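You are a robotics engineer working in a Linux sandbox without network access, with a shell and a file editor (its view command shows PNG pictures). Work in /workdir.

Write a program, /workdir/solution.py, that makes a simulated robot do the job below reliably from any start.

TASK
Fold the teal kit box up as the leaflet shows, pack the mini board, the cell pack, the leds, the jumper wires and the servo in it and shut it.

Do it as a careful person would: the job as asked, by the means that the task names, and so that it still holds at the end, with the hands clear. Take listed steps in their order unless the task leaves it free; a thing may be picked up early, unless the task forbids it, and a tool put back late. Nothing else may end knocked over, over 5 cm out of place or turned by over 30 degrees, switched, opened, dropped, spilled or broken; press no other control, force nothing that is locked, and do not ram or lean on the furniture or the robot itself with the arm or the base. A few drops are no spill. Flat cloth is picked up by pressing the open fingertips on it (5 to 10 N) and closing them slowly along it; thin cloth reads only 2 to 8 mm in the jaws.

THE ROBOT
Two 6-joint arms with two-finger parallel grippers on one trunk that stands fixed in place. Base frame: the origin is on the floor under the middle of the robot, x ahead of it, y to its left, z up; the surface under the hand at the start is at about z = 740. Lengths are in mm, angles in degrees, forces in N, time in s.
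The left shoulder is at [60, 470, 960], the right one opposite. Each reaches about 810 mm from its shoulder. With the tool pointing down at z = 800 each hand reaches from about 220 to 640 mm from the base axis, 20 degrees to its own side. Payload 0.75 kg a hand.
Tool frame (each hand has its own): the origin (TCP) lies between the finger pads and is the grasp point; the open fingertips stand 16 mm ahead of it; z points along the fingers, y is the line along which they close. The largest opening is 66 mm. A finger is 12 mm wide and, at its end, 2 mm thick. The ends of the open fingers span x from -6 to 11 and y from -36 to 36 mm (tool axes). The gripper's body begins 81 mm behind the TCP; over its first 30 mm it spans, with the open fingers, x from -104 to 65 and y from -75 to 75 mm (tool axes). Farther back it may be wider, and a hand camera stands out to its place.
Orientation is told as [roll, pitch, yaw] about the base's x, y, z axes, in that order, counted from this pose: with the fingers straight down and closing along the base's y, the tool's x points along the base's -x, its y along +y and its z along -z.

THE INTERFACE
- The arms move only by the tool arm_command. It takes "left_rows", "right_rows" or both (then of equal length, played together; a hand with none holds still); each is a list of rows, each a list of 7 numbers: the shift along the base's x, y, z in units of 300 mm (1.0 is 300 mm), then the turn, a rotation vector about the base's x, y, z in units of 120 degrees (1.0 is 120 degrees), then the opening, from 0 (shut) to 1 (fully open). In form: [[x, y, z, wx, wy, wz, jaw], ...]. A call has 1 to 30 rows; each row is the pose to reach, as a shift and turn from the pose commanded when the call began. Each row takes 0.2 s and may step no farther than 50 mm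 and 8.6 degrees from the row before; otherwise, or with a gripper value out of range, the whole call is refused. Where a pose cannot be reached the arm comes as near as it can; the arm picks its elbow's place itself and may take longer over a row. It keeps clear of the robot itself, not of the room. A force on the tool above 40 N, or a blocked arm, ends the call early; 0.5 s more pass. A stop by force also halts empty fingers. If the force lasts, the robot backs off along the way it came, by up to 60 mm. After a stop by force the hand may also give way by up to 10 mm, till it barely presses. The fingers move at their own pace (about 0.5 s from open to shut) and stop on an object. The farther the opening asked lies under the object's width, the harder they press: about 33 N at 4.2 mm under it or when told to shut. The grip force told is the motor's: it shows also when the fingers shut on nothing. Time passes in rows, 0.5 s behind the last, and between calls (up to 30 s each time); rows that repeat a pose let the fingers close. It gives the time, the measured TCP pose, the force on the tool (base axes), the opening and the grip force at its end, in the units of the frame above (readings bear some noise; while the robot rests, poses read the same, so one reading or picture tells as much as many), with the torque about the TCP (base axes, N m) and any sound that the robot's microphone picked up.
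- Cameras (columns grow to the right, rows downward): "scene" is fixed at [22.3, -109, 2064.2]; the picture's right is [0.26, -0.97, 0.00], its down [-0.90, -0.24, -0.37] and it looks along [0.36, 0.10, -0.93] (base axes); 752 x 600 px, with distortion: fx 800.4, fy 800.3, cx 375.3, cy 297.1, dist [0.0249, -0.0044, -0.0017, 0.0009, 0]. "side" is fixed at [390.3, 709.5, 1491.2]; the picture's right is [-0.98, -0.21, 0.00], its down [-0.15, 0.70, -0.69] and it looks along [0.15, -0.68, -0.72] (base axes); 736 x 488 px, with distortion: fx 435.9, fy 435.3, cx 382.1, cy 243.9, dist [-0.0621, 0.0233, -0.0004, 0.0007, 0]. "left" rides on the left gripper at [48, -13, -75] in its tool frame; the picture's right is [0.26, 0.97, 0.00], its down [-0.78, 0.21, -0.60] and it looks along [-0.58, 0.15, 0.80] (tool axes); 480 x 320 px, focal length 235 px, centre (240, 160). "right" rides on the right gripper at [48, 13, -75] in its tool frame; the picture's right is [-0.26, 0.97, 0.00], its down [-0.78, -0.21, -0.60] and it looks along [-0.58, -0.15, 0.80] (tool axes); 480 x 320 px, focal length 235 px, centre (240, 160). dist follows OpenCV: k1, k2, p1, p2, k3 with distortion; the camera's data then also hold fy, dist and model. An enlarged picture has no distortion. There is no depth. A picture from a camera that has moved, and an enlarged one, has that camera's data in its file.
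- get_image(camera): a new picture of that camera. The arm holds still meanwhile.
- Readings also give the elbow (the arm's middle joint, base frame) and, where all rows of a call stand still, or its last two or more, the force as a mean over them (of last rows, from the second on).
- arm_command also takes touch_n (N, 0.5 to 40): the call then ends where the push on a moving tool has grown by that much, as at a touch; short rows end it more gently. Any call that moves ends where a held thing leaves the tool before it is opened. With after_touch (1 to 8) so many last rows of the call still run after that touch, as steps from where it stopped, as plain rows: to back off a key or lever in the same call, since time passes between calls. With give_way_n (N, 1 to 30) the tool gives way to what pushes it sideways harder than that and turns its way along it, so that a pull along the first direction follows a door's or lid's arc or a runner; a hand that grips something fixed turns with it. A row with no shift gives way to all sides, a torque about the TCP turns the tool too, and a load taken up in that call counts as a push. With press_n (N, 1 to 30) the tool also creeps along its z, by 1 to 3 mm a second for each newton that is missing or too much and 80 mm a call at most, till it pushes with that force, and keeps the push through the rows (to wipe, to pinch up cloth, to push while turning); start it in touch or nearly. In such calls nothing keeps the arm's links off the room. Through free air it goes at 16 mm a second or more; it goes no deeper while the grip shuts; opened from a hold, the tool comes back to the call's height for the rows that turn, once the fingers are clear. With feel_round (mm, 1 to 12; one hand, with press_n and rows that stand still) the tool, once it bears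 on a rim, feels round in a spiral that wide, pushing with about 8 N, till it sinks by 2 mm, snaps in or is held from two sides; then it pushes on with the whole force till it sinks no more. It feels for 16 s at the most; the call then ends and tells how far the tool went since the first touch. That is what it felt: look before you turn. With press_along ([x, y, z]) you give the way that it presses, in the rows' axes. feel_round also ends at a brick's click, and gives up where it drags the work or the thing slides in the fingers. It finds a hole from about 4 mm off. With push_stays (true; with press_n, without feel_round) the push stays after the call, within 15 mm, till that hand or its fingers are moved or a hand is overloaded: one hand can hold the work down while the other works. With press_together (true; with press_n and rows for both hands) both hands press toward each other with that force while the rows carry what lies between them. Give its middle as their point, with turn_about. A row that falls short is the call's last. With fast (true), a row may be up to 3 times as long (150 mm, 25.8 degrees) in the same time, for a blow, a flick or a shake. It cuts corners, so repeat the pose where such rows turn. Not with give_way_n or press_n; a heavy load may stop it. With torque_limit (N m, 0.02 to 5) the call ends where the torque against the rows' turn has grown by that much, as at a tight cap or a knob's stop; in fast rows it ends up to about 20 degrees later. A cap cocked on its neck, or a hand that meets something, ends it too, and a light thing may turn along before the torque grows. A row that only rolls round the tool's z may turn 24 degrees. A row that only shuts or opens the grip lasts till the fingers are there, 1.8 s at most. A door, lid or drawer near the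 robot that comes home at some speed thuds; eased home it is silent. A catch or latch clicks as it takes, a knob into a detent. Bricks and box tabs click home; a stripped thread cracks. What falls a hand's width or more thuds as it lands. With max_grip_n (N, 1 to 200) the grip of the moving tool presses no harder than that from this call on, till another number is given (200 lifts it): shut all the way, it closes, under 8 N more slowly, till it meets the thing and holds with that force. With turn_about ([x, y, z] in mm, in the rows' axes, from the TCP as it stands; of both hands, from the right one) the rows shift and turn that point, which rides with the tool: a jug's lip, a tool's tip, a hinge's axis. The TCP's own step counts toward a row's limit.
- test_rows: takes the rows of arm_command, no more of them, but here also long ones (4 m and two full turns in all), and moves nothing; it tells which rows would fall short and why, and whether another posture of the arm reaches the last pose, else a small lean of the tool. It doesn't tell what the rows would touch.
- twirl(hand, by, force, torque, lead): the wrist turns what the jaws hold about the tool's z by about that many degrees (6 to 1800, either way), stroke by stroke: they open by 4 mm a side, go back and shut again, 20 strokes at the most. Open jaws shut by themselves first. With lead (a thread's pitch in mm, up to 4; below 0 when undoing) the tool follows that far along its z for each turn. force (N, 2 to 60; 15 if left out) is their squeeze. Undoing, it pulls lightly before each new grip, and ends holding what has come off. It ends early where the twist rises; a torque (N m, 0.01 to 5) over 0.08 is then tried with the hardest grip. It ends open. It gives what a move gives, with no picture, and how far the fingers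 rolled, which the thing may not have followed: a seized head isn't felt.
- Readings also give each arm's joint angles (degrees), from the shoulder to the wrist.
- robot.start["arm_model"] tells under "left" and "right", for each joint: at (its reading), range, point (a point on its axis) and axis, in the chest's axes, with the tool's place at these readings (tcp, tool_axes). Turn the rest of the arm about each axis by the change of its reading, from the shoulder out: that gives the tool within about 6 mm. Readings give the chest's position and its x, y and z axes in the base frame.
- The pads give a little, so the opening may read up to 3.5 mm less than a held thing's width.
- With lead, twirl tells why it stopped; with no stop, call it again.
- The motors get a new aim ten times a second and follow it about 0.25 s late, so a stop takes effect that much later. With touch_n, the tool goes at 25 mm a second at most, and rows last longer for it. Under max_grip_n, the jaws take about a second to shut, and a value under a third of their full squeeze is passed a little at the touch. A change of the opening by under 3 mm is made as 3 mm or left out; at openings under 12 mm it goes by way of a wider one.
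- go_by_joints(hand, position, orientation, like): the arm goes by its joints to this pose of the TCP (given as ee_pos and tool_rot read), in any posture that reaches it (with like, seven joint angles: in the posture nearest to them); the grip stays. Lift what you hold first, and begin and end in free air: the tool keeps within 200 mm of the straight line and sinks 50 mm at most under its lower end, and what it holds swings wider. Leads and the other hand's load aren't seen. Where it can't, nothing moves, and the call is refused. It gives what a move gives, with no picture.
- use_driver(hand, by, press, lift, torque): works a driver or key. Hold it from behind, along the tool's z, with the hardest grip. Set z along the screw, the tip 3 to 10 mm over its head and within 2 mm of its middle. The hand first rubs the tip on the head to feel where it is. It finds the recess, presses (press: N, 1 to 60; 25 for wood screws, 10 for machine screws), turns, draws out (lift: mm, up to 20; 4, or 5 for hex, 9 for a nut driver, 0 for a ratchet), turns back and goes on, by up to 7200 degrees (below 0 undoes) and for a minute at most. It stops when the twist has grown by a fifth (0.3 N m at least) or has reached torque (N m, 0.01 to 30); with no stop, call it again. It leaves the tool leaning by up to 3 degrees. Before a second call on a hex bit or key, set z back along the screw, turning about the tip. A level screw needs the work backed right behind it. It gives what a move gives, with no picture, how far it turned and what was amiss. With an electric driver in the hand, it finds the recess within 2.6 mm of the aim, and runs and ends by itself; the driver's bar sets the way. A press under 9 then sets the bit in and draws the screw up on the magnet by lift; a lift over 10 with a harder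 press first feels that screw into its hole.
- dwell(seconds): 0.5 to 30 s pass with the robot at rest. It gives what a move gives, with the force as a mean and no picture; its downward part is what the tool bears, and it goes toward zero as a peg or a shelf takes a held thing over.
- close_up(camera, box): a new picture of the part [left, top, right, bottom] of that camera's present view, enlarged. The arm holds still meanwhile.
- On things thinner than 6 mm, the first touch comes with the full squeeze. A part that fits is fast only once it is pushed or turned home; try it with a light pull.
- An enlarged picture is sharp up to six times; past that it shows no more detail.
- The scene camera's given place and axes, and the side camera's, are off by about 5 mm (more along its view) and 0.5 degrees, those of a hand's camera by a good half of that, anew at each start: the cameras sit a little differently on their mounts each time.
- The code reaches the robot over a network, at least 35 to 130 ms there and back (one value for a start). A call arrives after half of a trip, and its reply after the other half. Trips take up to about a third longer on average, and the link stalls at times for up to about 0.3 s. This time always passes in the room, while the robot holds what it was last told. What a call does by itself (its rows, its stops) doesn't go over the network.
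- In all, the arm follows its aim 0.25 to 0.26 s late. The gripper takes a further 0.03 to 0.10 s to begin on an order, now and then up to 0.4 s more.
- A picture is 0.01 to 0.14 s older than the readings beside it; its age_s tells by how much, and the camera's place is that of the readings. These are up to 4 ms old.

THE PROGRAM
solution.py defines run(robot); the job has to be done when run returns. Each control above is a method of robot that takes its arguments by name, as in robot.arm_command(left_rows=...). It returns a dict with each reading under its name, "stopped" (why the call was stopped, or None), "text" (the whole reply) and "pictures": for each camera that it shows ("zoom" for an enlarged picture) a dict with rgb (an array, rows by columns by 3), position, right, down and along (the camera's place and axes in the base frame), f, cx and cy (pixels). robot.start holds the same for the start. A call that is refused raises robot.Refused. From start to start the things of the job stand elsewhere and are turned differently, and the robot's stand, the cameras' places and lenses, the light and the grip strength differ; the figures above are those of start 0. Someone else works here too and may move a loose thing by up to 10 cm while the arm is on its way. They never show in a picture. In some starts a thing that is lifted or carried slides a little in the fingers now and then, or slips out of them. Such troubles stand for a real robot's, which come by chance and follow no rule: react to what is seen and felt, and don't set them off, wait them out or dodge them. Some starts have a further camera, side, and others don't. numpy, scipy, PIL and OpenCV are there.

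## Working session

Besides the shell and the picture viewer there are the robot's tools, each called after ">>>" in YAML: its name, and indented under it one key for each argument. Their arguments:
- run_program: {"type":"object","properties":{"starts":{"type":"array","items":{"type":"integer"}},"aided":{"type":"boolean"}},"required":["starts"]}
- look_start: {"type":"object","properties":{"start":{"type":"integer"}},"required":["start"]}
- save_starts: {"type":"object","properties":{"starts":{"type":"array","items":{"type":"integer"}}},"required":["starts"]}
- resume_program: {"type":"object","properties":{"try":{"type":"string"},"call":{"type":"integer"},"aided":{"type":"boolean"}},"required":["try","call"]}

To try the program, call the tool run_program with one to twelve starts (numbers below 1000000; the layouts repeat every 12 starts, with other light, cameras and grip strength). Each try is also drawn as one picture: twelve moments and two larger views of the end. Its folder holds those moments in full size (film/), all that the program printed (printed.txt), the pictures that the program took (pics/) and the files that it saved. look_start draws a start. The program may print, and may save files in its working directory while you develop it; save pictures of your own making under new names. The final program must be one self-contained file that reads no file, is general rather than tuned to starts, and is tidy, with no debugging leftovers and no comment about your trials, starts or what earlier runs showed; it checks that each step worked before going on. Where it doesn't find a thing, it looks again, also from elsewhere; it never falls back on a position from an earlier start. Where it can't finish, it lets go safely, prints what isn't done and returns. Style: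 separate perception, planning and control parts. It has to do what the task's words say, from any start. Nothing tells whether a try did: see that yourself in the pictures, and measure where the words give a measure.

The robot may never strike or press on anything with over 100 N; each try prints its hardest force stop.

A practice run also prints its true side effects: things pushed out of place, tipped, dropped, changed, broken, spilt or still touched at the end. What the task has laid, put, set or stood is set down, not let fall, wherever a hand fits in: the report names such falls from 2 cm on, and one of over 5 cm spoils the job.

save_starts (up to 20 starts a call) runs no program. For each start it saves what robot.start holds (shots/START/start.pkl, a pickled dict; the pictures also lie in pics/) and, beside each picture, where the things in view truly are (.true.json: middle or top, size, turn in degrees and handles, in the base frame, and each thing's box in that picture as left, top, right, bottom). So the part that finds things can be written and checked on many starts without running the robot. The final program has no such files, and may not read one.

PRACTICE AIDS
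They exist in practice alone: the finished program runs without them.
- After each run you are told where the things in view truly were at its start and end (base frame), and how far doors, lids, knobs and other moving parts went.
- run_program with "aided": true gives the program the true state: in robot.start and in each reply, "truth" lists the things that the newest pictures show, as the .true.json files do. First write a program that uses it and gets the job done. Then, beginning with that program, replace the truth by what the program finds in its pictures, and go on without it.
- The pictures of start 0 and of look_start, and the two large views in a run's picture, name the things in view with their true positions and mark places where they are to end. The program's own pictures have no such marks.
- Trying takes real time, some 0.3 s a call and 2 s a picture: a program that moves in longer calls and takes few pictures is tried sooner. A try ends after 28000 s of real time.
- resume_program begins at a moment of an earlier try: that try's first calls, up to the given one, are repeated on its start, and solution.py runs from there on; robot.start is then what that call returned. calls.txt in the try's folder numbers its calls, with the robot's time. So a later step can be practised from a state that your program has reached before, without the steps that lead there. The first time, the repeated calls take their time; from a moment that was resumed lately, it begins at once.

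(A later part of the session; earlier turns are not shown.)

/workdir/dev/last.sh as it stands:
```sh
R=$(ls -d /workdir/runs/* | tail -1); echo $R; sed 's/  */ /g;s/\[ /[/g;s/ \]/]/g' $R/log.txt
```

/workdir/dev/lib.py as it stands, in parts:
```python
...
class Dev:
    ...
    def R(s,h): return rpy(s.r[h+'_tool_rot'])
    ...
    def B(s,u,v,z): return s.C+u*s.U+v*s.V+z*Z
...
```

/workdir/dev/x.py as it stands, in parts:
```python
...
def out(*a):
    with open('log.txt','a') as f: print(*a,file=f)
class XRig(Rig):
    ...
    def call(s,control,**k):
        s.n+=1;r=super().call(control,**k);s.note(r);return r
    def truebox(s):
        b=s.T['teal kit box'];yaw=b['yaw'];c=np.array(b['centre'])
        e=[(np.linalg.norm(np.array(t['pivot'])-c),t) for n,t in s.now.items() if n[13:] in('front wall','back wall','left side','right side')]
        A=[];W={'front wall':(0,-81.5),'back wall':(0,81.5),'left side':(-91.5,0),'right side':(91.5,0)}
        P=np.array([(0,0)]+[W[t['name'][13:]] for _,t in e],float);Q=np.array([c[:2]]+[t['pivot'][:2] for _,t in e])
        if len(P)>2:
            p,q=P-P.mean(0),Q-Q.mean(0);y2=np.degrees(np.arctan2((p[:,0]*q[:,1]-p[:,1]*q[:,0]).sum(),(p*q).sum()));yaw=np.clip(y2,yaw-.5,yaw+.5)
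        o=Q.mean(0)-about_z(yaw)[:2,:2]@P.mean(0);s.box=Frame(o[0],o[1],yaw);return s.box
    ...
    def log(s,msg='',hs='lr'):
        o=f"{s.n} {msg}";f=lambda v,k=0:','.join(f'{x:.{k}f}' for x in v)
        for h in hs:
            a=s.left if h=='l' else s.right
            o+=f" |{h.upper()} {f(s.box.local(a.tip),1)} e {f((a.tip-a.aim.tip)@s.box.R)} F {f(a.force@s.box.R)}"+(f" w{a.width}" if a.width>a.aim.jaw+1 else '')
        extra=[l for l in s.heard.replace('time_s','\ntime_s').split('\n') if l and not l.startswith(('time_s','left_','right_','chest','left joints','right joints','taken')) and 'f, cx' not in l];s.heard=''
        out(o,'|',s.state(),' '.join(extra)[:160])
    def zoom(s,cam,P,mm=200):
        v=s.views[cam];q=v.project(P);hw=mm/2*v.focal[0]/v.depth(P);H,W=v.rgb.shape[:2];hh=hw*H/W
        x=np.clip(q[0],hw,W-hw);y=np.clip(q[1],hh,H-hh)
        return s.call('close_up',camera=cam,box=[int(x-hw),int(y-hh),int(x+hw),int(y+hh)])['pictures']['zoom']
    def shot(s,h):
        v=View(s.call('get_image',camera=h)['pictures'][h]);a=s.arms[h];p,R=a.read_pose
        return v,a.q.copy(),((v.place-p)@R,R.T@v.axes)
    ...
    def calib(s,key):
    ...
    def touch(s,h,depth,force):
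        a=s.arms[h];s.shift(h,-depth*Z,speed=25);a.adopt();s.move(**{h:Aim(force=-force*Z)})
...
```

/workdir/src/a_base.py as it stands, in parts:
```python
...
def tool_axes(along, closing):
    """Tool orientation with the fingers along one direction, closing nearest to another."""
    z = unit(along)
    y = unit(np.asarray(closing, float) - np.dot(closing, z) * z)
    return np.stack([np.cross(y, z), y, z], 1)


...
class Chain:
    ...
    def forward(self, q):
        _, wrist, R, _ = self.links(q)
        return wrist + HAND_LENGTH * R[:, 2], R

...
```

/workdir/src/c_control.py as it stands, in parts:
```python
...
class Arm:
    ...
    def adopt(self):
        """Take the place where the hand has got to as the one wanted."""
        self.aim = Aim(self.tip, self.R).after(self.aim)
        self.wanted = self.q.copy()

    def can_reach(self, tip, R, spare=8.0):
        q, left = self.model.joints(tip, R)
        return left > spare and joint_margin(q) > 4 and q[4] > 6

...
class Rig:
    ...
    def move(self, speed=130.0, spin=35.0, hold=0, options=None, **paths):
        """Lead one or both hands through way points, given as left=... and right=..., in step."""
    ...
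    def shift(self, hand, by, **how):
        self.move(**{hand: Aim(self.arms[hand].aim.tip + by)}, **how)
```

```bash
cd /workdir; cat src/a_base.py src/b_see.py src/c_control.py dev/x.py
```

```text
import numpy as np
import cv2
from scipy.spatial.transform import Rotation

# ======================================================================== geometry helpers

TABLE = 740.0
X, Y, Z = np.eye(3)
DOWN = np.diag([-1.0, 1.0, -1.0])
HANDS = ("left", "right")


class Trouble(Exception):
    """A step could not be done."""


def unit(v):
    v = np.asarray(v, float)
    return v / np.linalg.norm(v)


def turn(rotvec):
    """Rotation matrix of a rotation vector in degrees."""
    return cv2.Rodrigues(np.radians(np.asarray(rotvec, float)))[0]


def rotvec(R):
    return Rotation.from_matrix(R).as_rotvec(degrees=True)


def cos(a):
    return np.cos(np.radians(a))


def sin(a):
    return np.sin(np.radians(a))


def about_y(a):
    c, s = cos(a), sin(a)
    return np.array([[c, 0, s], [0, 1, 0], [-s, 0, c]])


def about_z(a):
    c, s = cos(a), sin(a)
    return np.array([[c, -s, 0], [s, c, 0], [0, 0, 1]])


def wrap(a, period=360.0):
    return (a + period / 2) % period - period / 2


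def tool_axes(along, closing):
    """Tool orientation with the fingers along one direction, closing nearest to another."""
    z = unit(along)
    y = unit(np.asarray(closing, float) - np.dot(closing, z) * z)
    return np.stack([np.cross(y, z), y, z], 1)


def from_rpy(angles):
    return Rotation.from_euler("xyz", angles, degrees=True).as_matrix() @ DOWN


def to_rpy(R):
    return Rotation.from_matrix(R @ DOWN).as_euler("xyz", degrees=True)


class Frame:
    """A level frame on the table, given by x, y and a turn about the vertical."""

    def __init__(self, x, y, yaw):
        self.origin = np.array([x, y, TABLE], float)
        self.yaw = float(yaw)
        self.R = about_z(yaw)

    def at(self, *p):
        return self.origin + self.dir(*p)

    def dir(self, *d):
        return np.asarray(d[0] if len(d) == 1 else d, float) @ self.R.T

    def local(self, p):
        return (np.asarray(p, float) - self.origin) @ self.R

    def moved(self, du, dv, dyaw=0.0):
        return Frame(*self.at(du, dv, 0)[:2], self.yaw + dyaw)


# ======================================================================== arm kinematics

UPPER_ARM, FOREARM, HAND_LENGTH, ELBOW_BEND = 305.94, 300.0, 200.0, 11.31
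TIP = 16.0
OPENING = 66.0
JOINT_MIN = np.array([-175, -104, 2, -175, -105, -175.0])
JOINT_MAX = np.array([175, 70, 178, 175, 126, 175.0])


class Chain:
    """The arm as its motors read it: joint angles to the TCP and back."""

    def __init__(self, hand):
        self.sign = -1 if hand == "left" else 1
        self.shoulder = np.array([60.0, -470.0 * self.sign, 960.0])

    def links(self, q):
        """Elbow, wrist, tool orientation and the six joint axes."""
        waist = about_z(self.sign * q[0])
        elbow = self.shoulder + UPPER_ARM * (waist @ about_y(q[1] + ELBOW_BEND))[:, 2]
        fore = waist @ about_y(q[1] + q[2])
        rolled = fore @ about_z(self.sign * q[3])
        R = rolled @ about_y(q[4]) @ about_z(self.sign * q[5])
        axes = np.array([self.sign * Z, waist[:, 1], waist[:, 1], self.sign * fore[:, 2],
                         rolled[:, 1], self.sign * R[:, 2]])
        return elbow, elbow + FOREARM * fore[:, 2], R, axes

    def forward(self, q):
        _, wrist, R, _ = self.links(q)
        return wrist + HAND_LENGTH * R[:, 2], R

    def inverse(self, p, R, near=None):
        """Joint angles for a TCP pose, and the reach to spare (mm)."""
        d = p - HAND_LENGTH * R[:, 2] - self.shoulder
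        spare = UPPER_ARM + FOREARM - np.linalg.norm(d)
        r = UPPER_ARM + FOREARM - max(spare, 1e-3)
        waist = np.degrees(np.arctan2(d[1], d[0]))
        line = np.degrees(np.arctan2(np.hypot(d[0], d[1]), d[2]))
        upper = line - np.degrees(np.arccos((UPPER_ARM ** 2 + r * r - FOREARM ** 2) / (2 * UPPER_ARM * r)))
        fore = line + np.degrees(np.arccos((FOREARM ** 2 + r * r - UPPER_ARM ** 2) / (2 * FOREARM * r)))
        M = (about_z(waist) @ about_y(fore)).T @ R
        pitch = np.degrees(np.arccos(np.clip(M[2, 2], -1, 1)))
        rolls = np.degrees([np.arctan2(M[1, 2], M[0, 2]), np.arctan2(M[2, 1], -M[2, 0])])
        shoulder = upper - ELBOW_BEND
        options = []
        for flip in ((0,) if near is None else (0, 180)):
            a, b = self.sign * (rolls + flip)
            q = np.array([self.sign * waist, shoulder, fore - shoulder, a, -pitch if flip else pitch, b])
            if near is not None:
                q[[3, 5]] = near[[3, 5]] + wrap(q[[3, 5]] - near[[3, 5]])
            options.append(q)
        return min(options, key=lambda q: 0 if near is None else np.abs(q - near).sum()), spare

    def statics(self, q):
        """Jacobian of the fingertips (m per rad) and the levers of the links' weights."""
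        elbow, wrist, R, axes = self.links(q)
        tip = wrist + (HAND_LENGTH + TIP) * R[:, 2]
        pivots = np.array([self.shoulder, self.shoulder, elbow, wrist, wrist, wrist])
        out = about_z(self.sign * q[0])[:, 0]
        levers = np.array([elbow - self.shoulder, wrist - elbow, HAND_LENGTH * R[:, 2]]) @ out / 300
        return np.cross(axes, tip - pivots).T / 1000, levers


class ArmModel:
    """Where the hand and its camera truly are for given joint readings.

    The errors are joint offsets (6), the shoulder's place (6), the camera's mount (6) and flex (2).
    """

    SPREAD = np.array([2.0] * 6 + [10, 10, 5, 0.5, 0.5, 1] + [3, 3, 4, 0.4, 0.4, 0.4] + [0.5, 0.5])

    def __init__(self, hand):
        self.chain = Chain(hand)
        self.errors = np.zeros(len(self.SPREAD))

    def _offsets(self, q, e):
        lever = self.chain.statics(q)[1]
        return e[:6] + [0, e[18] * (lever @ [1, 0.6, 0.2]), e[19] * (lever @ [0, 1, 0.35]), 0, 0, 0]

    def tcp(self, q, errors=None):
        e = self.errors if errors is None else errors
        p, R = self.chain.forward(q + self._offsets(q, e))
        base = turn(e[9:12])
        return self.chain.shoulder + e[6:9] + base @ (p - self.chain.shoulder), base @ R

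    def tip(self, q):
        p, R = self.tcp(q)
        return p + TIP * R[:, 2], R

    def camera(self, q, mount, errors=None):
        """Place and axes of the hand's camera; mount is its given place and axes in the tool frame."""
        e = self.errors if errors is None else errors
        p, R = self.tcp(q, e)
        return p + R @ (mount[0] + e[12:15]), R @ turn(e[15:18]) @ mount[1]

    def joints(self, tip, R, near=None):
        """Joint readings that put the fingertips at a true pose, and the reach to spare."""
        e, base = self.errors, turn(self.errors[9:12])
        p = self.chain.shoulder + base.T @ (tip - TIP * R[:, 2] - self.chain.shoulder - e[6:9])
        q, spare = self.chain.inverse(p, base.T @ R, None if near is None else near + e[:6])
        return q - self._offsets(q - e[:6], e), spare


def joint_margin(q):
    return min((q - JOINT_MIN).min(), (JOINT_MAX - q).min())


# ======================================================================== the kit box

CARD = 3.0
HALF_OUTLINE = [(0, -201.5), (32, -201.5), (34, -204.5), (65, -204.5), (67, -201.5), (85.7, -201.5),
                (88.7, -139.6), (92.5, -139.6), (94, -137.5), (137, -137.5), (147.3, -119), (147.3, -78.4),
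                (149.5, -78.4), (149.5, 78.4), (147.3, 78.4), (147.3, 119), (137, 137.5), (94, 137.5),
                (91.3, 139.6), (87.3, 139.6), (87.3, 146), (96, 148.5), (106, 154), (116, 165), (136.8, 201),
                (136.8, 266), (87.3, 286), (87.3, 292.5), (82, 292.5), (70.3, 342), (0, 342)]
OUTLINE = np.array(HALF_OUTLINE + [(-u, v) for u, v in HALF_OUTLINE[-2:0:-1]], float)


def along_outline(polygon, step=6.0):
    """Points along an anticlockwise polygon, clear of its corners, with their outward normals."""
    points, normals = [], []
    for a, b in zip(polygon, np.roll(polygon, -1, 0)):
        length = np.linalg.norm(b - a)
        if length >= 9:
            for s in np.linspace(3, length - 3, max(1, int(length / step))):
                points.append(a + (b - a) * s / length)
                normals.append(np.array([b[1] - a[1], a[0] - b[0]]) / length)
    return np.array(points), np.array(normals)


# ======================================================================== perception

class View:
    """A picture with its camera."""

    def __init__(self, picture):
        self.rgb = picture["rgb"]
        self.place = np.array(picture["position"], float)
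        self.axes = Rotation.from_matrix(np.array([picture[k] for k in ("right", "down", "along")]).T).as_matrix()
        self.focal = np.array([picture["f"], picture.get("fy", picture["f"])], float)
        self.centre = np.array([picture["cx"], picture["cy"]], float)
        self.dist = np.array(picture.get("dist", [0] * 5), float)
        smooth = cv2.GaussianBlur(self.rgb.astype(np.float32), (0, 0), 0.7)
        self.teal_level = smooth @ np.float32([-2, 1, 1])
        self.teal = self.teal_level / (smooth.sum(-1) + 30)

    def depth(self, points):
        return (np.asarray(points, float) - self.place) @ self.axes[:, 2]

    def project(self, points):
        d = (np.asarray(points, float) - self.place) @ self.axes
        z = np.maximum(d[..., 2], 1e-3)
        x, y, k = d[..., 0] / z, d[..., 1] / z, self.dist
        r = np.minimum(x * x + y * y, 2.5)
        g = 1 + r * (k[0] + r * (k[1] + r * k[4]))
        return np.stack([x * g + 2 * k[2] * x * y + k[3] * (r + 2 * x * x),
                         y * g + k[2] * (r + 2 * y * y) + 2 * k[3] * x * y], -1) * self.focal + self.centre

    def on_level(self, pixels, z):
        """Where the pixels' rays meet a level plane."""
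        K = np.array([[self.focal[0], 0, self.centre[0]], [0, self.focal[1], self.centre[1]], [0, 0, 1]])
        flat = cv2.undistortPoints(np.asarray(pixels, float).reshape(-1, 1, 2), K, self.dist)[:, 0]
        rays = np.c_[flat, np.ones(len(flat))] @ self.axes.T
        return self.place + rays * ((z - self.place[2]) / rays[:, 2:])


def sample(image, pixels):
    pixels = np.clip(pixels, -9999, 9999).astype(np.float32)
    return cv2.remap(image, pixels[..., 0], pixels[..., 1], cv2.INTER_LINEAR,
                     borderMode=cv2.BORDER_CONSTANT, borderValue=(np.nan,) * 4)


def find_rim(view, points, outward, reach):
    """Search up to reach pixels to either side of each point for a step from teal to bare table.

    Gives the indices of the points found, their pixels and the search directions.
    """
    at = view.project(points)
    tangent = view.project(points + np.cross(Z, outward)) - at
    normal = np.c_[tangent[:, 1], -tangent[:, 0]] / (np.linalg.norm(tangent, axis=1)[:, None] + 1e-9)
    normal *= np.sign(((view.project(points + outward) - at) * normal).sum(1))[:, None]
    steps = np.arange(-reach - 4, reach + 4.1, 0.5)
    line = at[:, None] + normal[:, None] * steps[None, :, None]
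    teal, level = sample(view.teal, line), sample(view.teal_level, line)
    score = np.nan_to_num(np.where((teal[:, :-16] > 0.2) & (teal[:, 16:] < -0.12), level[:, 6:-10] - level[:, 10:-6], 0))
    best = score.argmax(1)
    i = np.flatnonzero((score.max(1) > 15) & (best > 0) & (best < score.shape[1] - 1) & (view.depth(points) > 20))
    a, b, c = (score[i, best[i] + k] for k in (-1, 0, 1))
    offset = steps[8:-8][best[i]] + 0.25 * (a - c) / (a - 2 * b + c - 1e-6)
    return i, at[i] + normal[i] * offset[:, None], normal[i]


def robust_fit(residuals, x, spread, scale, centre=0.0, rounds=3):
    """Gauss-Newton with outliers weighed down and a prior of the given spread about centre."""
    prior = 1 / np.asarray(spread, float) ** 2
    for _ in range(rounds):
        r = residuals(x)
        J = np.array([(residuals(x + 1e-3 * e) - r) / 1e-3 for e in np.eye(len(x))]).T
        w = 1 / (1 + (r / scale) ** 2) / max(1.0, scale) ** 2
        H = J.T @ (J * w[:, None]) + np.diag(prior)
        x = x - np.linalg.solve(H, J.T @ (w * r) + prior * (x - centre))
    return x, residuals(x), np.sqrt(np.diag(np.linalg.inv(H)))


def blank_rim(box):
    points, normals = along_outline(OUTLINE)
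    return box.at(np.c_[points, np.full(len(points), CARD)]), box.dir(np.c_[normals, np.zeros(len(points))])


def calibrate_arm(model, shots, box):
    """Fit the arm's errors to hand pictures (view, joints, mount) of the flat blank; gives the inliers."""
    points, outward = blank_rim(box)

    def place(errors):
        for view, q, mount in shots:
            view.place, view.axes = model.camera(q, mount, errors)

    def residuals(errors):
        place(errors)
        return np.concatenate([((view.project(points[i]) - pixel) * normal).sum(1)
                               for (view, _, _), (i, pixel, normal) in zip(shots, found)])

    for reach in (45, 35, 24, 14, 8, 5, 4):
        place(model.errors)
        found = [find_rim(view, points, outward, reach) for view, _, _ in shots]
        model.errors, misses, _ = robust_fit(residuals, model.errors, model.SPREAD / 2, max(0.7, reach / 6), rounds=2)
    place(model.errors)
    return int((np.abs(misses) < 1.5).sum()), np.median(np.abs(misses))


# ======================================================================== control

DEAD_BAND = np.array([0.29, 0.68, 0.47, 0.2, 0.15, 0.3])      # joint friction, degrees
STIFFNESS = np.array([85, 200, 180, 45, 150, 10.0])           # N m per radian
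SAG = np.array([[0, 0, 0], [1.0, 0.3, 0.5], [0, 0.3, 0.9], [0, 0, 0], [0, 0, 0], [0, 0, 0]])
ROW_TIME = 0.2


class Aim:
    """A way point: fingertips' middle, tool axes, opening (mm) and the force to exert (N).

    What is left out stays as it was.
    """

    def __init__(self, tip=None, R=None, jaw=None, force=None):
        self.tip = None if tip is None else np.asarray(tip, float)
        self.R = R
        self.jaw = jaw
        self.force = None if force is None else np.zeros(3) + force

    def after(self, last):
        return Aim(*(getattr(last, k) if getattr(self, k) is None else getattr(self, k)
                     for k in ("tip", "R", "jaw", "force")))

    def toward(self, other, share):
        return Aim(self.tip + share * (other.tip - self.tip),
                   turn(share * rotvec(other.R @ self.R.T)) @ self.R,
                   self.jaw + share * (other.jaw - self.jaw),
                   self.force + share * (other.force - self.force))


class Arm:
    """One arm: its latest readings, what is wanted of it and what it was last told."""

    def __init__(self, name, reading):
        self.name = name
        self.model = ArmModel(name)
        self.read(reading)
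        self.trim = np.zeros(6)
        self.drag = np.zeros(6)
        self.told = self.model.chain.forward(self.q)
        self.aim = Aim(jaw=OPENING, force=0)
        self.adopt()

    def read(self, reading):
        rough = np.delete(reading[self.name + "_joint angles"], 2)
        self.q = rough
        self.width = reading[self.name + "_width"]
        self.force = np.array(reading[self.name + "_ft_force"])
        self.read_pose = np.array(reading[self.name + "_ee_pos"]), from_rpy(reading[self.name + "_tool_rot"])

    @property
    def tip(self):
        return self.model.tip(self.q)[0]

    @property
    def R(self):
        return self.model.tip(self.q)[1]

    def adopt(self):
        """Take the place where the hand has got to as the one wanted."""
        self.aim = Aim(self.tip, self.R).after(self.aim)
        self.wanted = self.q.copy()

    def can_reach(self, tip, R, spare=8.0):
        q, left = self.model.joints(tip, R)
        return left > spare and joint_margin(q) > 4 and q[4] > 6

    def setpoint(self, q, drag, force):
        """The pose to command so that the soft joints come to q, moving against friction."""
        J, levers = self.model.chain.statics(q)
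        lead = DEAD_BAND * drag - SAG @ levers + np.degrees(J.T @ force / STIFFNESS)
        return self.model.chain.forward(q + lead + self.trim)

    def rows(self, aims):
        """For each aim: the pose to command, the aim itself, its joints and their direction of travel."""
        rows, q, drag = [], self.wanted, self.drag
        for aim in aims:
            new, spare = self.model.joints(aim.tip, aim.R, q)
            if spare < 1 or joint_margin(new) < 1:
                raise Trouble(f"the {self.name} hand cannot reach {np.round(aim.tip)}")
            drag, q = np.clip(drag + (new - q) / 0.1, -1, 1), new
            rows.append((self.setpoint(q, drag, aim.force), aim, q, drag))
        return rows


class Rig:
    """The robot's controls, in true coordinates."""

    def __init__(self, robot):
        self.robot = robot
        self.arms = {h: Arm(h, robot.start) for h in HANDS}
        self.left, self.right = self.arms["left"], self.arms["right"]
        self.reply = robot.start
        self.heard = ""

    def call(self, control, **arguments):
        self.reply = getattr(self.robot, control)(**arguments)
        if "left_ee_pos" in self.reply:
            for arm in self.arms.values():
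                arm.read(self.reply)
        self.heard += self.reply.get("text", "")
        return self.reply

    def jump(self, hand, tip, R):
        """Go by the joints through free air; this also makes the commanded pose known."""
        arm = self.arms[hand]
        q, _ = arm.model.joints(np.asarray(tip, float), R)
        p, told = arm.model.chain.forward(q)
        self.call("go_by_joints", hand=hand, position=p.tolist(), orientation=to_rpy(told).tolist(),
                  like=np.insert(q, 2, 0).tolist())
        arm.told, arm.drag, arm.trim = (p, told), np.zeros(6), np.zeros(6)
        arm.aim = Aim(force=0).after(arm.aim)
        arm.adopt()

    def move(self, speed=130.0, spin=35.0, hold=0, options=None, **paths):
        """Lead one or both hands through way points, given as left=... and right=..., in step."""
        paths = {h: p if isinstance(p, list) else [p] for h, p in paths.items()}
        fine = {h: [] for h in paths}
        last = {h: self.arms[h].aim for h in paths}
        for i in range(max(map(len, paths.values()))):
            goal = {h: p[min(i, len(p) - 1)].after(last[h]) for h, p in paths.items()}
            need = max(max(np.linalg.norm(goal[h].tip - last[h].tip) / speed,
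                           np.linalg.norm(rotvec(goal[h].R @ last[h].R.T)) / spin,
                           np.linalg.norm(goal[h].force - last[h].force) / 20) for h in paths)
            n = max(1, int(np.ceil(need / ROW_TIME - 1e-6)))
            for h in paths:
                fine[h] += [last[h].toward(goal[h], k / n) for k in range(1, n + 1)]
            last = goal
        rows = self._within_limits({h: self.arms[h].rows(fine[h]) for h in paths})
        rows = {h: r + r[-1:] * hold for h, r in rows.items()}
        count = len(next(iter(rows.values())))
        for first in range(0, count, 30):
            self._send({h: r[first:first + 30] for h, r in rows.items()}, options or {})

    def _within_limits(self, rows):
        """Split rows that step farther than the interface allows."""
        out = {h: [] for h in rows}
        before = {h: self.arms[h].told for h in rows}
        for step in zip(*rows.values()):
            shifts = {h: (r[0][0] - before[h][0], rotvec(r[0][1] @ before[h][1].T)) for h, r in zip(rows, step)}
            n = 1 + int(max(max(np.linalg.norm(d) / 47, np.linalg.norm(w) / 8.3) for d, w in shifts.values()))
            for h, row in zip(rows, step):
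                (p, R), (d, w) = before[h], shifts[h]
                out[h] += [((p + d * k / n, turn(w * k / n) @ R),) + row[1:] for k in range(1, n + 1)]
                before[h] = row[0]
        return out

    def _send(self, rows, options):
        arguments = dict(options)
        for h, part in rows.items():
            p0, R0 = self.arms[h].told
            arguments[h + "_rows"] = [
                np.r_[(p - p0) / 300, rotvec(R @ R0.T) / 120, np.clip(aim.jaw / OPENING, 0, 1)].tolist()
                for (p, R), aim, _, _ in part]
        reply = self.call("arm_command", **arguments)
        for h, part in rows.items():
            arm = self.arms[h]
            arm.told, arm.aim, arm.wanted, arm.drag = part[-1]
        if reply["stopped"] or "out of reach" in reply["text"]:
            raise Trouble(reply["stopped"] or reply["text"].split("\n")[-1])

    def shift(self, hand, by, **how):
        self.move(**{hand: Aim(self.arms[hand].aim.tip + by)}, **how)

"""experiment helpers on top of src/*"""
import glob,pickle,os,time
for _f in sorted(glob.glob('/workdir/src/[a-y]*.py')): exec(compile(open(_f).read(),_f,'exec'))
np.set_printoptions(precision=1,suppress=True,linewidth=200)
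SHORT={'left side':'LS','right side':'RS','left front ear':'LFE','right front ear':'RFE','left back ear':'LBE','right back ear':'RBE','front wall':'FW','wall top':'WT','inner wall':'IW','back wall':'BW','lid':'LID','left lid wing':'LW','right lid wing':'RW','lid flap':'LF'}
def out(*a):
    with open('log.txt','a') as f: print(*a,file=f)
class XRig(Rig):
    def __init__(s,robot):
        s.T={};s.now={};s.n=0;s.views={c:View(p) for c,p in robot.start.get('pictures',{}).items()};super().__init__(robot);s.note(robot.start)
    def note(s,r):
        s.now={t['name']:t for t in r.get('truth',[])} or s.now;s.T.update(s.now)
    def call(s,control,**k):
        s.n+=1;r=super().call(control,**k);s.note(r);return r
    def truebox(s):
        b=s.T['teal kit box'];yaw=b['yaw'];c=np.array(b['centre'])
        e=[(np.linalg.norm(np.array(t['pivot'])-c),t) for n,t in s.now.items() if n[13:] in('front wall','back wall','left side','right side')]
        A=[];W={'front wall':(0,-81.5),'back wall':(0,81.5),'left side':(-91.5,0),'right side':(91.5,0)}
        P=np.array([(0,0)]+[W[t['name'][13:]] for _,t in e],float);Q=np.array([c[:2]]+[t['pivot'][:2] for _,t in e])
        if len(P)>2:
            p,q=P-P.mean(0),Q-Q.mean(0);y2=np.degrees(np.arctan2((p[:,0]*q[:,1]-p[:,1]*q[:,0]).sum(),(p*q).sum()));yaw=np.clip(y2,yaw-.5,yaw+.5)
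        o=Q.mean(0)-about_z(yaw)[:2,:2]@P.mean(0);s.box=Frame(o[0],o[1],yaw);return s.box
    def state(s):
        b=s.T.get('teal kit box')
        if not b: return ''
        d=s.box.local(b['centre'])
        return f"box {d[0]:.0f},{d[1]:.0f},{d[2]:.0f} y{b['yaw']-s.box.yaw:.0f} t{b['tilt']:.0f} "+' '.join(f"{SHORT.get(n[13:],n[13:])}={t['now']:.0f}" for n,t in sorted(s.now.items()) if 'now' in t and n.startswith('teal') and abs(t['now'])>1.5)
    def log(s,msg='',hs='lr'):
        o=f"{s.n} {msg}";f=lambda v,k=0:','.join(f'{x:.{k}f}' for x in v)
        for h in hs:
            a=s.left if h=='l' else s.right
            o+=f" |{h.upper()} {f(s.box.local(a.tip),1)} e {f((a.tip-a.aim.tip)@s.box.R)} F {f(a.force@s.box.R)}"+(f" w{a.width}" if a.width>a.aim.jaw+1 else '')
        extra=[l for l in s.heard.replace('time_s','\ntime_s').split('\n') if l and not l.startswith(('time_s','left_','right_','chest','left joints','right joints','taken')) and 'f, cx' not in l];s.heard=''
        out(o,'|',s.state(),' '.join(extra)[:160])
    def zoom(s,cam,P,mm=200):
        v=s.views[cam];q=v.project(P);hw=mm/2*v.focal[0]/v.depth(P);H,W=v.rgb.shape[:2];hh=hw*H/W
        x=np.clip(q[0],hw,W-hw);y=np.clip(q[1],hh,H-hh)
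        return s.call('close_up',camera=cam,box=[int(x-hw),int(y-hh),int(x+hw),int(y+hh)])['pictures']['zoom']
    def shot(s,h):
        v=View(s.call('get_image',camera=h)['pictures'][h]);a=s.arms[h];p,R=a.read_pose
        return v,a.q.copy(),((v.place-p)@R,R.T@v.axes)
    def park(s,h): s.jump(h,[330,430 if h=='left' else -430,1000],DOWN)
    def calib(s,key):
        box=s.truebox();f=f'/workdir/dev/cal_{key}.pkl'
        s.park('left');s.park('right')
        if os.path.exists(f):
            for h,e in pickle.load(open(f,'rb')).items(): s.arms[h].model.errors=e;s.arms[h].adopt()
            return
        allshots={}
        for h,g in(('left',1),('right',-1)):
            a=s.arms[h];shots=[];nat=-55*g
            for u,v,z,tu,tv,roll in[(-40,90,130,0,.2,-60),(-60,60,110,.3,.6,-80),(40,60,120,.5,.3,-50),(60,20,110,.1,.9,-20),(-20,40,140,-.3,.8,0),(-80,0,120,-.2,.3,20),(0,20,130,.4,.5,50),(60,40,110,.6,.6,80),(-60,-20,110,.2,1,30),(0,0,100,0,.6,-30)]:
                for extra in np.arange(0,200,15):
                    P=box.at(u,v*g,z)+[-extra*.5,extra*g*.7,0];R=tool_axes([tu,-g*tv,-1],about_z(nat+roll*g)@Y)
                    if a.can_reach(P,R,15): break
                else: continue
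                s.move(speed=200,spin=40,**{h:Aim(P,R,66)});shots.append(s.shot(h))
            t=time.time();out('cal',h,calibrate_arm(a.model,shots,box),a.model.errors,time.time()-t);a.adopt();s.park(h);allshots[h]=shots
        if os.getcwd()!='/tmp/dry':
            pickle.dump({h:a.model.errors for h,a in s.arms.items()},open(f,'wb'))
            pickle.dump((allshots and {h:[(v.rgb,q,m) for v,q,m in x] for h,x in allshots.items()},box.origin,box.yaw),open(f'/workdir/dev/shots_{key}.pkl','wb'))
    def touch(s,h,depth,force):
        a=s.arms[h];s.shift(h,-depth*Z,speed=25);a.adopt();s.move(**{h:Aim(force=-force*Z)})
def experiment(f):
    def run(robot):
        import traceback
        try: f(XRig(robot))
        except Exception as e: out('ERR',traceback.format_exc()[-500:])
    return run
```

>>> run_program:
  starts: [6]
  aided: true

```text
start 6: the program ran to its end; ended at 87 s after 80 calls; force stops 0; side effects: kit box is still touched; picture: runs/012_start6/film.png
truly, at the start (base frame, mm): teal kit box middle [460.0, 51.0, 741.0], turned -7.0 degrees; mini board middle [296.0, -380.0, 748.0], turned -113.0 degrees; teal kit box inside top [460.0, 53.0, 743.0], turned -7.0 degrees; cell pack middle [621.0, -249.0, 748.0], turned -58.0 degrees; leds middle [452.0, -369.0, 748.0], turned 60.0 degrees; jumper wires middle [614.0, -359.0, 748.0], turned -109.0 degrees; servo middle [320.0, -274.0, 749.0], turned 125.0 degrees; teal kit box left side middle [340.0, 65.0, 741.0], turned to 0.0 degrees (shut 90.0, open 0.0); teal kit box left front ear middle [328.0, -42.0, 741.0], turned to -0.0 degrees (shut 90.0, open 0.0); teal kit box left back ear middle [353.0, 172.0, 741.0], turned to 0.0 degrees (shut 90.0, open 0.0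); teal kit box front wall middle [447.0, -59.0, 741.0], turned to -0.0 degrees (shut 90.0, open 0.0); teal kit box wall top middle [443.0, -91.0, 741.0], turned to -0.0 degrees (shut 90.0, open 0.0); teal kit box inner wall middle [440.0, -123.0, 741.0], turned to -0.0 degrees (shut 90.0, open 0.0); teal kit box back wall middle [473.0, 161.0, 741.0], turned to -0.0 degrees (shut 90.0, open 0.0); teal kit box left lid wing middle [377.0, 282.0, 741.0], turned to 0.0 degrees (shut 90.0, open 0.0); teal kit box right side middle [580.0, 37.0, 741.0], turned to -0.0 degrees (shut 90.0, open 0.0)
truly, at the end (base frame, mm): teal kit box middle [468.0, 44.0, 741.0], turned -5.0 degrees; mini board middle [296.0, -380.0, 748.0], turned -113.0 degrees; teal kit box inside top [468.0, 45.0, 743.0], turned -5.0 degrees; cell pack middle [621.0, -249.0, 748.0], turned -58.0 degrees; leds middle [452.0, -369.0, 748.0], turned 60.0 degrees; jumper wires middle [614.0, -359.0, 748.0], turned -109.0 degrees; servo middle [320.0, -274.0, 749.0], turned 125.0 degrees; teal kit box back wall middle [478.0, 154.0, 741.0], turned to 0.1 degrees (shut 90.0, open 0.0); teal kit box left side middle [348.0, 54.0, 742.0], turned to 0.3 degrees (shut 90.0, open 0.0); teal kit box left front ear middle [338.0, -53.0, 742.0], turned to 0.0 degrees (shut 90.0, open 0.0); teal kit box right side middle [588.0, 33.0, 742.0], turned to 0.1 degrees (shut 90.0, open 0.0); teal kit box right back ear middle [598.0, 140.0, 742.0], turned to 0.1 degrees (shut 90.0, open 0.0); teal kit box front wall middle [458.0, -67.0, 742.0], turned to 0.1 degrees (shut 90.0, open 0.0); teal kit box left back ear middle [358.0, 162.0, 742.0], turned to 0.1 degrees (shut 90.0, open 0.0); teal kit box lid middle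 [487.0, 259.0, 742.0], turned to -0.1 degrees (shut 90.0, open 0.0); teal kit box right front ear middle [578.0, -74.0, 742.0], turned to -0.0 degrees (shut 90.0, open 0.0)
truly, parts that move: teal kit box left side turns from 90 (shut) to 0 (open) degrees: 0 at the start, 0 to 7.2 on the way, 0.3 at the end; teal kit box left front ear turns from 90 (shut) to 0 (open) degrees: -0 at the start, -0 to -0 on the way, 0 at the end; teal kit box left back ear turns from 90 (shut) to 0 (open) degrees: 0 at the start, 0 to 0.1 on the way, 0.1 at the end; teal kit box front wall turns from 90 (shut) to 0 (open) degrees: -0 at the start, -0 to 0.2 on the way, 0.1 at the end; teal kit box wall top turns from 90 (shut) to 0 (open) degrees: -0 at the start, -0 to -0 on the way, 0 at the end; teal kit box inner wall turns from 90 (shut) to 0 (open) degrees: -0 at the start, -0 to -0 on the way, 0 at the end; teal kit box back wall turns from 90 (shut) to 0 (open) degrees: -0 at the start, -0 to 0.1 on the way, 0.1 at the end; teal kit box left lid wing turns from 90 (shut) to 0 (open) degrees: 0 at the start, 0 to 0 on the way, 0 at the end
```

```bash
cd /workdir; sh dev/last.sh
```

```text
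/workdir/runs/012_start6
cal left (781, np.float64(0.27771256017479623)) [0.8 0.1 -0.3 -1.8 1.4 -2.7 8. 1.3 1. 0.5 -0.1 -0.2 0.1 0.7 0.9 0. -0.4 0.1 -0.1 0.1] 0.5021655559539795
cal right (1010, np.float64(0.2332198145263128)) [0.5 1.1 0.2 -2.5 -1.9 5.1 -5.7 2.4 -0.3 0. -0.8 0.1 0.2 0.1 -1.7 0.3 -0.2 0.2 -0.1 -0.1] 0.5256664752960205
45 down |L 20.1,31.7,14.5 e 0,2,-0 F -5,3,2 | box 0,0,1 y0 t0 
47 hold |L 26.2,26.2,7.5 e 1,0,-0 F -3,4,20 | box 5,-4,1 y0 t0 
48 open |R -136.8,-32.8,11.3 e -1,-3,-4 F -4,-10,1 | box 1,0,1 y-0 t0 
50 touch |R -135.3,-27.8,2.3 e 0,0,0 F -4,-9,5 | box 1,0,1 y-0 t0 
51 push |R -126.9,-30.3,2.1 e 3,-2,-0 F -8,-7,4 | box 1,0,1 y-0 t0 
53 arc5 |R -126.1,-31.3,3.2 e 1,-1,-4 F -5,4,-4 | box 2,-1,1 y1 t0 
54 arc10 |R -125.1,-32.5,6.2 e 1,-2,-6 F -5,0,-5 | box 2,-1,1 y1 t0 LS=4 
55 arc15 |R -124.2,-33.5,9.6 e 1,-3,-8 F -5,1,-5 | box 3,-1,1 y1 t0 LS=7 
56 arc20 |R -100.8,-41.8,18.1 e 23,-11,-4 F 0,-1,-4 | box 3,-1,1 y1 t0 
58 free |R -147.2,-30.9,37.1 e -4,-1,-5 F 4,10,-2 | box 3,-1,1 y1 t0 
59 open side |R -136.8,-32.1,12.9 e -1,-1,-2 F -3,-6,2 | box 0,0,1 y-0 t0 
61 touch |R -135.9,-30.2,4.3 e 0,0,-0 F -5,-7,8 | box 0,0,1 y-0 t0 
62 push |R -127.5,-31.7,4.8 e 4,-1,0 F -7,-4,3 | box 0,0,1 y-0 t0 
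64 arc5 |R -115.4,-35.6,11.2 e 12,-4,1 F -1,-1,-3 | box 0,0,1 y1 t0 
65 arc10 |R -102.9,-39.8,16.8 e 24,-8,2 F -1,-1,-3 | box 0,0,1 y1 t0 
66 arc15 |R -101.9,-39.5,21.3 e 24,-8,2 F 0,1,-4 | box 0,0,1 y1 t0 
67 arc20 |R -102.7,-40.6,23.5 e 21,-9,-1 F -0,-0,-4 | box 0,0,1 y1 t0 
69 free |R -144.8,-31.4,41.5 e -1,0,-3 F 3,7,-2 | box 0,0,1 y1 t0 
70 shut |R -155.2,-30.7,11.5 e 1,-1,-1 F 1,2,1 | box -0,-0,1 y0 t0 
72 touch |R -155.5,-30.9,-0.8 e -1,-0,0 F -2,-5,6 | box -0,-0,1 y0 t0 
73 push |R -148.4,-32.5,-2.0 e 2,-2,-1 F -9,-10,4 | box -0,-0,1 y0 t0 
75 arc5 |R -148.0,-33.2,-0.0 e 0,-1,-3 F -7,-1,-4 | box 1,0,1 y0 t0 LS=2 
76 arc10 |R -148.0,-33.6,1.9 e -1,-1,-6 F -4,1,-6 | box 1,0,1 y0 t0 LS=4 
77 arc15 |R -127.5,-38.9,11.9 e 19,-6,-1 F 1,3,-3 | box 1,0,1 y0 t0 
78 arc20 |R -121.4,-42.8,17.2 e 23,-10,-1 F -2,-3,-3 | box 1,0,1 y0 t0 
80 free |R -167.8,-33.9,33.3 e -3,-1,-5 F 3,11,-3 | box 1,0,1 y0 t0 
```

```bash
cd /workdir; cat > solution.py <<'EOF'
import sys; sys.path.insert(0,'/workdir/dev')
from x import *
@experiment
def run(d):
    d.calib(6); B=d.truebox(); L,Rr=d.left,d.right
    RL=tool_axes(B.dir(0,-.7,-1),B.dir(1,0,0))
    d.move(left=[Aim(B.at(0,30,100),RL,0),Aim(B.at(0,30,15))])
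    d.touch('left',20,15); d.log('hold','l'); B=d.truebox()
    for t,down in[(60,2),(60,10),(45,6)]:
        up=B.dir(0,cos(t),sin(t)); RR=tool_axes(B.dir(0,sin(t),-cos(t)),up); o=up*33
        if not Rr.can_reach(B.at(0,-210,8)+o,RR): out('flip'); RR=tool_axes(B.dir(0,sin(t),-cos(t)),-up)
        d.move(right=[Aim(B.at(0,-215,70)+o,RR,66,0),Aim(B.at(0,-212,10)+o)]); d.log(f't{t} o={B.R.T@o}','r')
        d.touch('right',16,down); d.log('touch','r')
        for k in range(6):
            d.shift('right',B.dir(0,5,0),speed=25); d.log('push','r')
        d.shot('right')
        for k in range(4):
            d.move(right=Aim(Rr.aim.tip+4*Z,force=0),speed=25); d.log('up','r')
        d.move(right=Aim(Rr.aim.tip+B.dir(0,-50,10),force=0)); d.log('free','r'); B=d.truebox()
EOF
python3 dev/dry.py 6; grep -A9 ERR /tmp/dry/log.txt; grep flip /tmp/dry/log.txt
```

```text
dry ok
```

>>> run_program:
  starts: [6]
  aided: true

```text
start 6: the program ran to its end; ended at 32 s after 26 calls; force stops 1, the hardest at 40 N; side effects: kit box is still touched; picture: runs/013_start6/film.png
truly, at the start (base frame, mm): teal kit box middle [460.0, 51.0, 741.0], turned -7.0 degrees; mini board middle [296.0, -380.0, 748.0], turned -113.0 degrees; teal kit box inside top [460.0, 53.0, 743.0], turned -7.0 degrees; cell pack middle [621.0, -249.0, 748.0], turned -58.0 degrees; leds middle [452.0, -369.0, 748.0], turned 60.0 degrees; jumper wires middle [614.0, -359.0, 748.0], turned -109.0 degrees; servo middle [320.0, -274.0, 749.0], turned 125.0 degrees; teal kit box left side middle [340.0, 65.0, 741.0], turned to 0.0 degrees (shut 90.0, open 0.0); teal kit box left front ear middle [328.0, -42.0, 741.0], turned to -0.0 degrees (shut 90.0, open 0.0); teal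 kit box left back ear middle [353.0, 172.0, 741.0], turned to 0.0 degrees (shut 90.0, open 0.0); teal kit box front wall middle [447.0, -59.0, 741.0], turned to -0.0 degrees (shut 90.0, open 0.0); teal kit box wall top middle [443.0, -91.0, 741.0], turned to -0.0 degrees (shut 90.0, open 0.0); teal kit box inner wall middle [440.0, -123.0, 741.0], turned to -0.0 degrees (shut 90.0, open 0.0); teal kit box back wall middle [473.0, 161.0, 741.0], turned to -0.0 degrees (shut 90.0, open 0.0); teal kit box left lid wing middle [377.0, 282.0, 741.0], turned to 0.0 degrees (shut 90.0, open 0.0); teal kit box right side middle [580.0, 37.0, 741.0], turned to -0.0 degrees (shut 90.0, open 0.0)
truly, at the end (base frame, mm): teal kit box middle [465.0, 47.0, 741.0], turned -6.0 degrees; mini board middle [296.0, -380.0, 748.0], turned -113.0 degrees; teal kit box inside top [465.0, 49.0, 743.0], turned -6.0 degrees; cell pack middle [621.0, -249.0, 748.0], turned -58.0 degrees; leds middle [452.0, -369.0, 748.0], turned 60.0 degrees; jumper wires middle [614.0, -359.0, 748.0], turned -109.0 degrees; servo middle [320.0, -274.0, 749.0], turned 125.0 degrees; teal kit box inner wall middle [447.0, -127.0, 743.0], turned to 1.1 degrees (shut 90.0, open 0.0); teal kit box back wall middle [477.0, 158.0, 742.0], turned to 0.0 degrees (shut 90.0, open 0.0); teal kit box wall top middle [450.0, -95.0, 742.0], turned to 1.0 degrees (shut 90.0, open 0.0); teal kit box front wall middle [453.0, -63.0, 742.0], turned to 0.4 degrees (shut 90.0, open 0.0); teal kit box left side middle [345.0, 60.0, 742.0], turned to 0.1 degrees (shut 90.0, open 0.0); teal kit box right side middle [585.0, 35.0, 742.0], turned to 0.1 degrees (shut 90.0, open 0.0); teal kit box left back ear middle [357.0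, 167.0, 742.0], turned to 0.1 degrees (shut 90.0, open 0.0); teal kit box right back ear middle [596.0, 142.0, 742.0], turned to 0.1 degrees (shut 90.0, open 0.0); teal kit box right front ear middle [574.0, -72.0, 742.0], turned to -0.0 degrees (shut 90.0, open 0.0)
truly, parts that move: teal kit box left side turns from 90 (shut) to 0 (open) degrees: 0 at the start, 0 to 0.1 on the way, 0.1 at the end; teal kit box left front ear turns from 90 (shut) to 0 (open) degrees: -0 at the start, -0 to -0 on the way, -0 at the end; teal kit box left back ear turns from 90 (shut) to 0 (open) degrees: 0 at the start, 0 to 0.1 on the way, 0.1 at the end; teal kit box front wall turns from 90 (shut) to 0 (open) degrees: -0 at the start, -0 to 1.5 on the way, 0.4 at the end; teal kit box wall top turns from 90 (shut) to 0 (open) degrees: -0 at the start, -0 to 2.5 on the way, 1 at the end; teal kit box inner wall turns from 90 (shut) to 0 (open) degrees: -0 at the start, -0 to 2.4 on the way, 1.1 at the end; teal kit box back wall turns from 90 (shut) to 0 (open) degrees: -0 at the start, -0 to 0.1 on the way, 0 at the end; teal kit box left lid wing turns from 90 (shut) to 0 (open) degrees: 0 at the start, 0 to 0 on the way, 0 at the end
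```

```bash
cd /workdir; sh dev/last.sh; ls runs/013_start6/pics
```

```text
/workdir/runs/013_start6
5 hold |L 5.1,25.4,7.3 e 0,0,-1 F -2,4,22 | box 5,-4,1 y0 t0 
6 t60 o=[-0. 16.5 28.6] |R -0.8,-195.4,37.2 e -1,0,-1 F -4,-2,3 | box 0,-0,1 y-0 t0 
8 touch |R 1.0,-194.0,28.4 e 0,0,1 F -6,-6,10 | box 0,-0,1 y-0 t0 
9 push |R 2.0,-193.9,27.7 e 1,-5,-0 F -7,-9,11 | box 0,-0,1 y-0 t0 
10 push |R 4.6,-191.0,28.4 e 4,-7,1 F -7,-10,13 | box 0,-0,1 y-0 t0 
11 push |R 7.8,-188.2,28.3 e 7,-9,0 F -7,-10,11 | box 0,-0,1 y-0 t0 
12 push |R 10.2,-185.0,27.9 e 9,-11,-0 F -4,-8,9 | box 0,-0,1 y-0 t0 
13 push |R 13.3,-184.5,27.8 e 12,-15,-0 F -6,-15,12 | box 0,-0,1 y0 t0 
14 push |R 19.0,-183.3,28.2 e 18,-19,0 F -6,-18,13 | box 1,1,1 y0 t0 
16 up |R 18.1,-183.3,28.2 e 17,-19,-4 F 6,-8,-2 | box 1,1,1 y0 t0 
17 up |R 16.3,-182.7,29.0 e 15,-18,-7 F 5,-7,-5 | box 1,1,1 y0 t0 
18 up |R 15.9,-182.7,33.3 e 15,-18,-7 F 5,-8,-5 | box 1,1,1 y0 t0 
19 up |R 16.4,-182.3,37.7 e 16,-18,-6 F 5,-7,-5 | box 1,1,1 y0 t0 IW=2 WT=2 
20 free |R 2.9,-214.5,52.1 e 2,-0,-2 F 5,2,-4 | box 1,1,1 y0 t0 
21 t60 o=[-0. 16.5 28.6] |R 0.2,-195.9,37.2 e 0,-0,-1 F -4,-3,3 | box 0,-0,1 y0 t0 
23 touch |R 1.3,-195.0,27.6 e -0,-1,-0 F -7,-8,19 | box 0,-0,1 y0 t0 
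24 push |R 1.4,-194.8,27.1 e 0,-6,-1 F -11,-12,22 | box 0,-0,1 y0 t0 
25 push |R 1.9,-194.8,27.1 e 1,-10,-1 F -14,-19,27 | box 0,-0,1 y0 t0 
ERR kdir/src/c_control.py", line 135, in move
 self._send({h: r[first:first + 30] for h, r in rows.items()}, options or {})
 ~~~~~~~~~~^^^^^^^^^^^^^^^^^^^^^^^^^^^^^^^^^^^^^^^^^^^^^^^^^^^^^^^^^^^^^^^^^^
 File "/workdir/src/c_control.py", line 162, in _send
 raise Trouble(reply["stopped"] or reply["text"].split("\n")[-1])
x.Trouble: stopped in row 1 (right hand): the force on the tool passed its limit at 40 N (the readings are from after the stop); the commanded pose is now the measured one

000_left.json
000_left.png
000_right.json
000_right.png
000_scene.json
000_scene.png
000_side.json
000_side.png
018_right.json
018_right.png
```

```bash
cd /workdir
sed -i "s/abs(t\['now'\])>1.5/abs(t['now'])>.35/; s/={t\['now'\]:.0f}/={t['now']:.{1 if abs(t['now'])<9 else 0}f}/" dev/x.py
cat > solution.py <<'EOF'
import sys; sys.path.insert(0,'/workdir/dev')
from x import *
@experiment
def run(d):
    d.calib(6); B=d.truebox(); L,Rr=d.left,d.right
    RL=tool_axes(B.dir(0,-.7,-1),B.dir(1,0,0))
    d.move(left=[Aim(B.at(0,30,100),RL,0),Aim(B.at(0,30,15))])
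    d.touch('left',20,12); d.log('hold','l'); B=d.truebox()
    t=58
    up=B.dir(0,cos(t),sin(t)); RR=tool_axes(B.dir(0,sin(t),-cos(t)),up); o=up*33
    d.move(right=[Aim(B.at(0,-215,70)+o,RR,66,0),Aim(B.at(0,-206,8)+o)]); d.log(f't{t} o={B.R.T@o}','r')
    d.touch('right',10,0); d.log('touch','r')
    d.move(right=Aim(Rr.aim.tip+B.dir(0,4,0),force=B.dir(0,7,0)),speed=25); d.log('push','r'); Rr.adopt()
    for k in range(6):
        d.shift('right',B.dir(0,.3*k,4),speed=25); d.log('up','r')
    d.move(right=Aim(Rr.aim.tip+B.dir(0,-20,0),force=0)); d.log('free','r')
    d.move(right=Aim(B.at(0,-210,8)+o)); d.touch('right',10,0); d.log('touch','r')
    for k in range(4):
        d.move(right=Aim(Rr.aim.tip+B.dir(0,7,0),force=B.dir(0,2,0)),speed=25); d.log('in','r')
    d.shot('right')
    for h in (15,30,45):
        d.move(right=Aim(B.at(0,-180+h*.3,h)+o,force=0),speed=40); d.log('up','r')
        d.move(right=Aim(B.at(0,-180,2)+o,force=0),speed=40); d.log('down','r')
    for v,h in[(-165,45),(-150,60),(-130,70),(-110,70)]:
        d.move(right=Aim(B.at(0,v,h)+o),speed=40); d.log('up','r')
    d.zoom('scene',B.at(0,-100,30),300);d.zoom('side',B.at(0,-100,30),300)
    d.move(right=Aim(B.at(0,-230,50)+o),speed=60); d.log('free','r')
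    d.call('dwell',seconds=5); d.log('wait','r')
EOF
python3 dev/dry.py 6; grep -A9 ERR /tmp/dry/log.txt; grep flip /tmp/dry/log.txt
```

```text
dry ok
```

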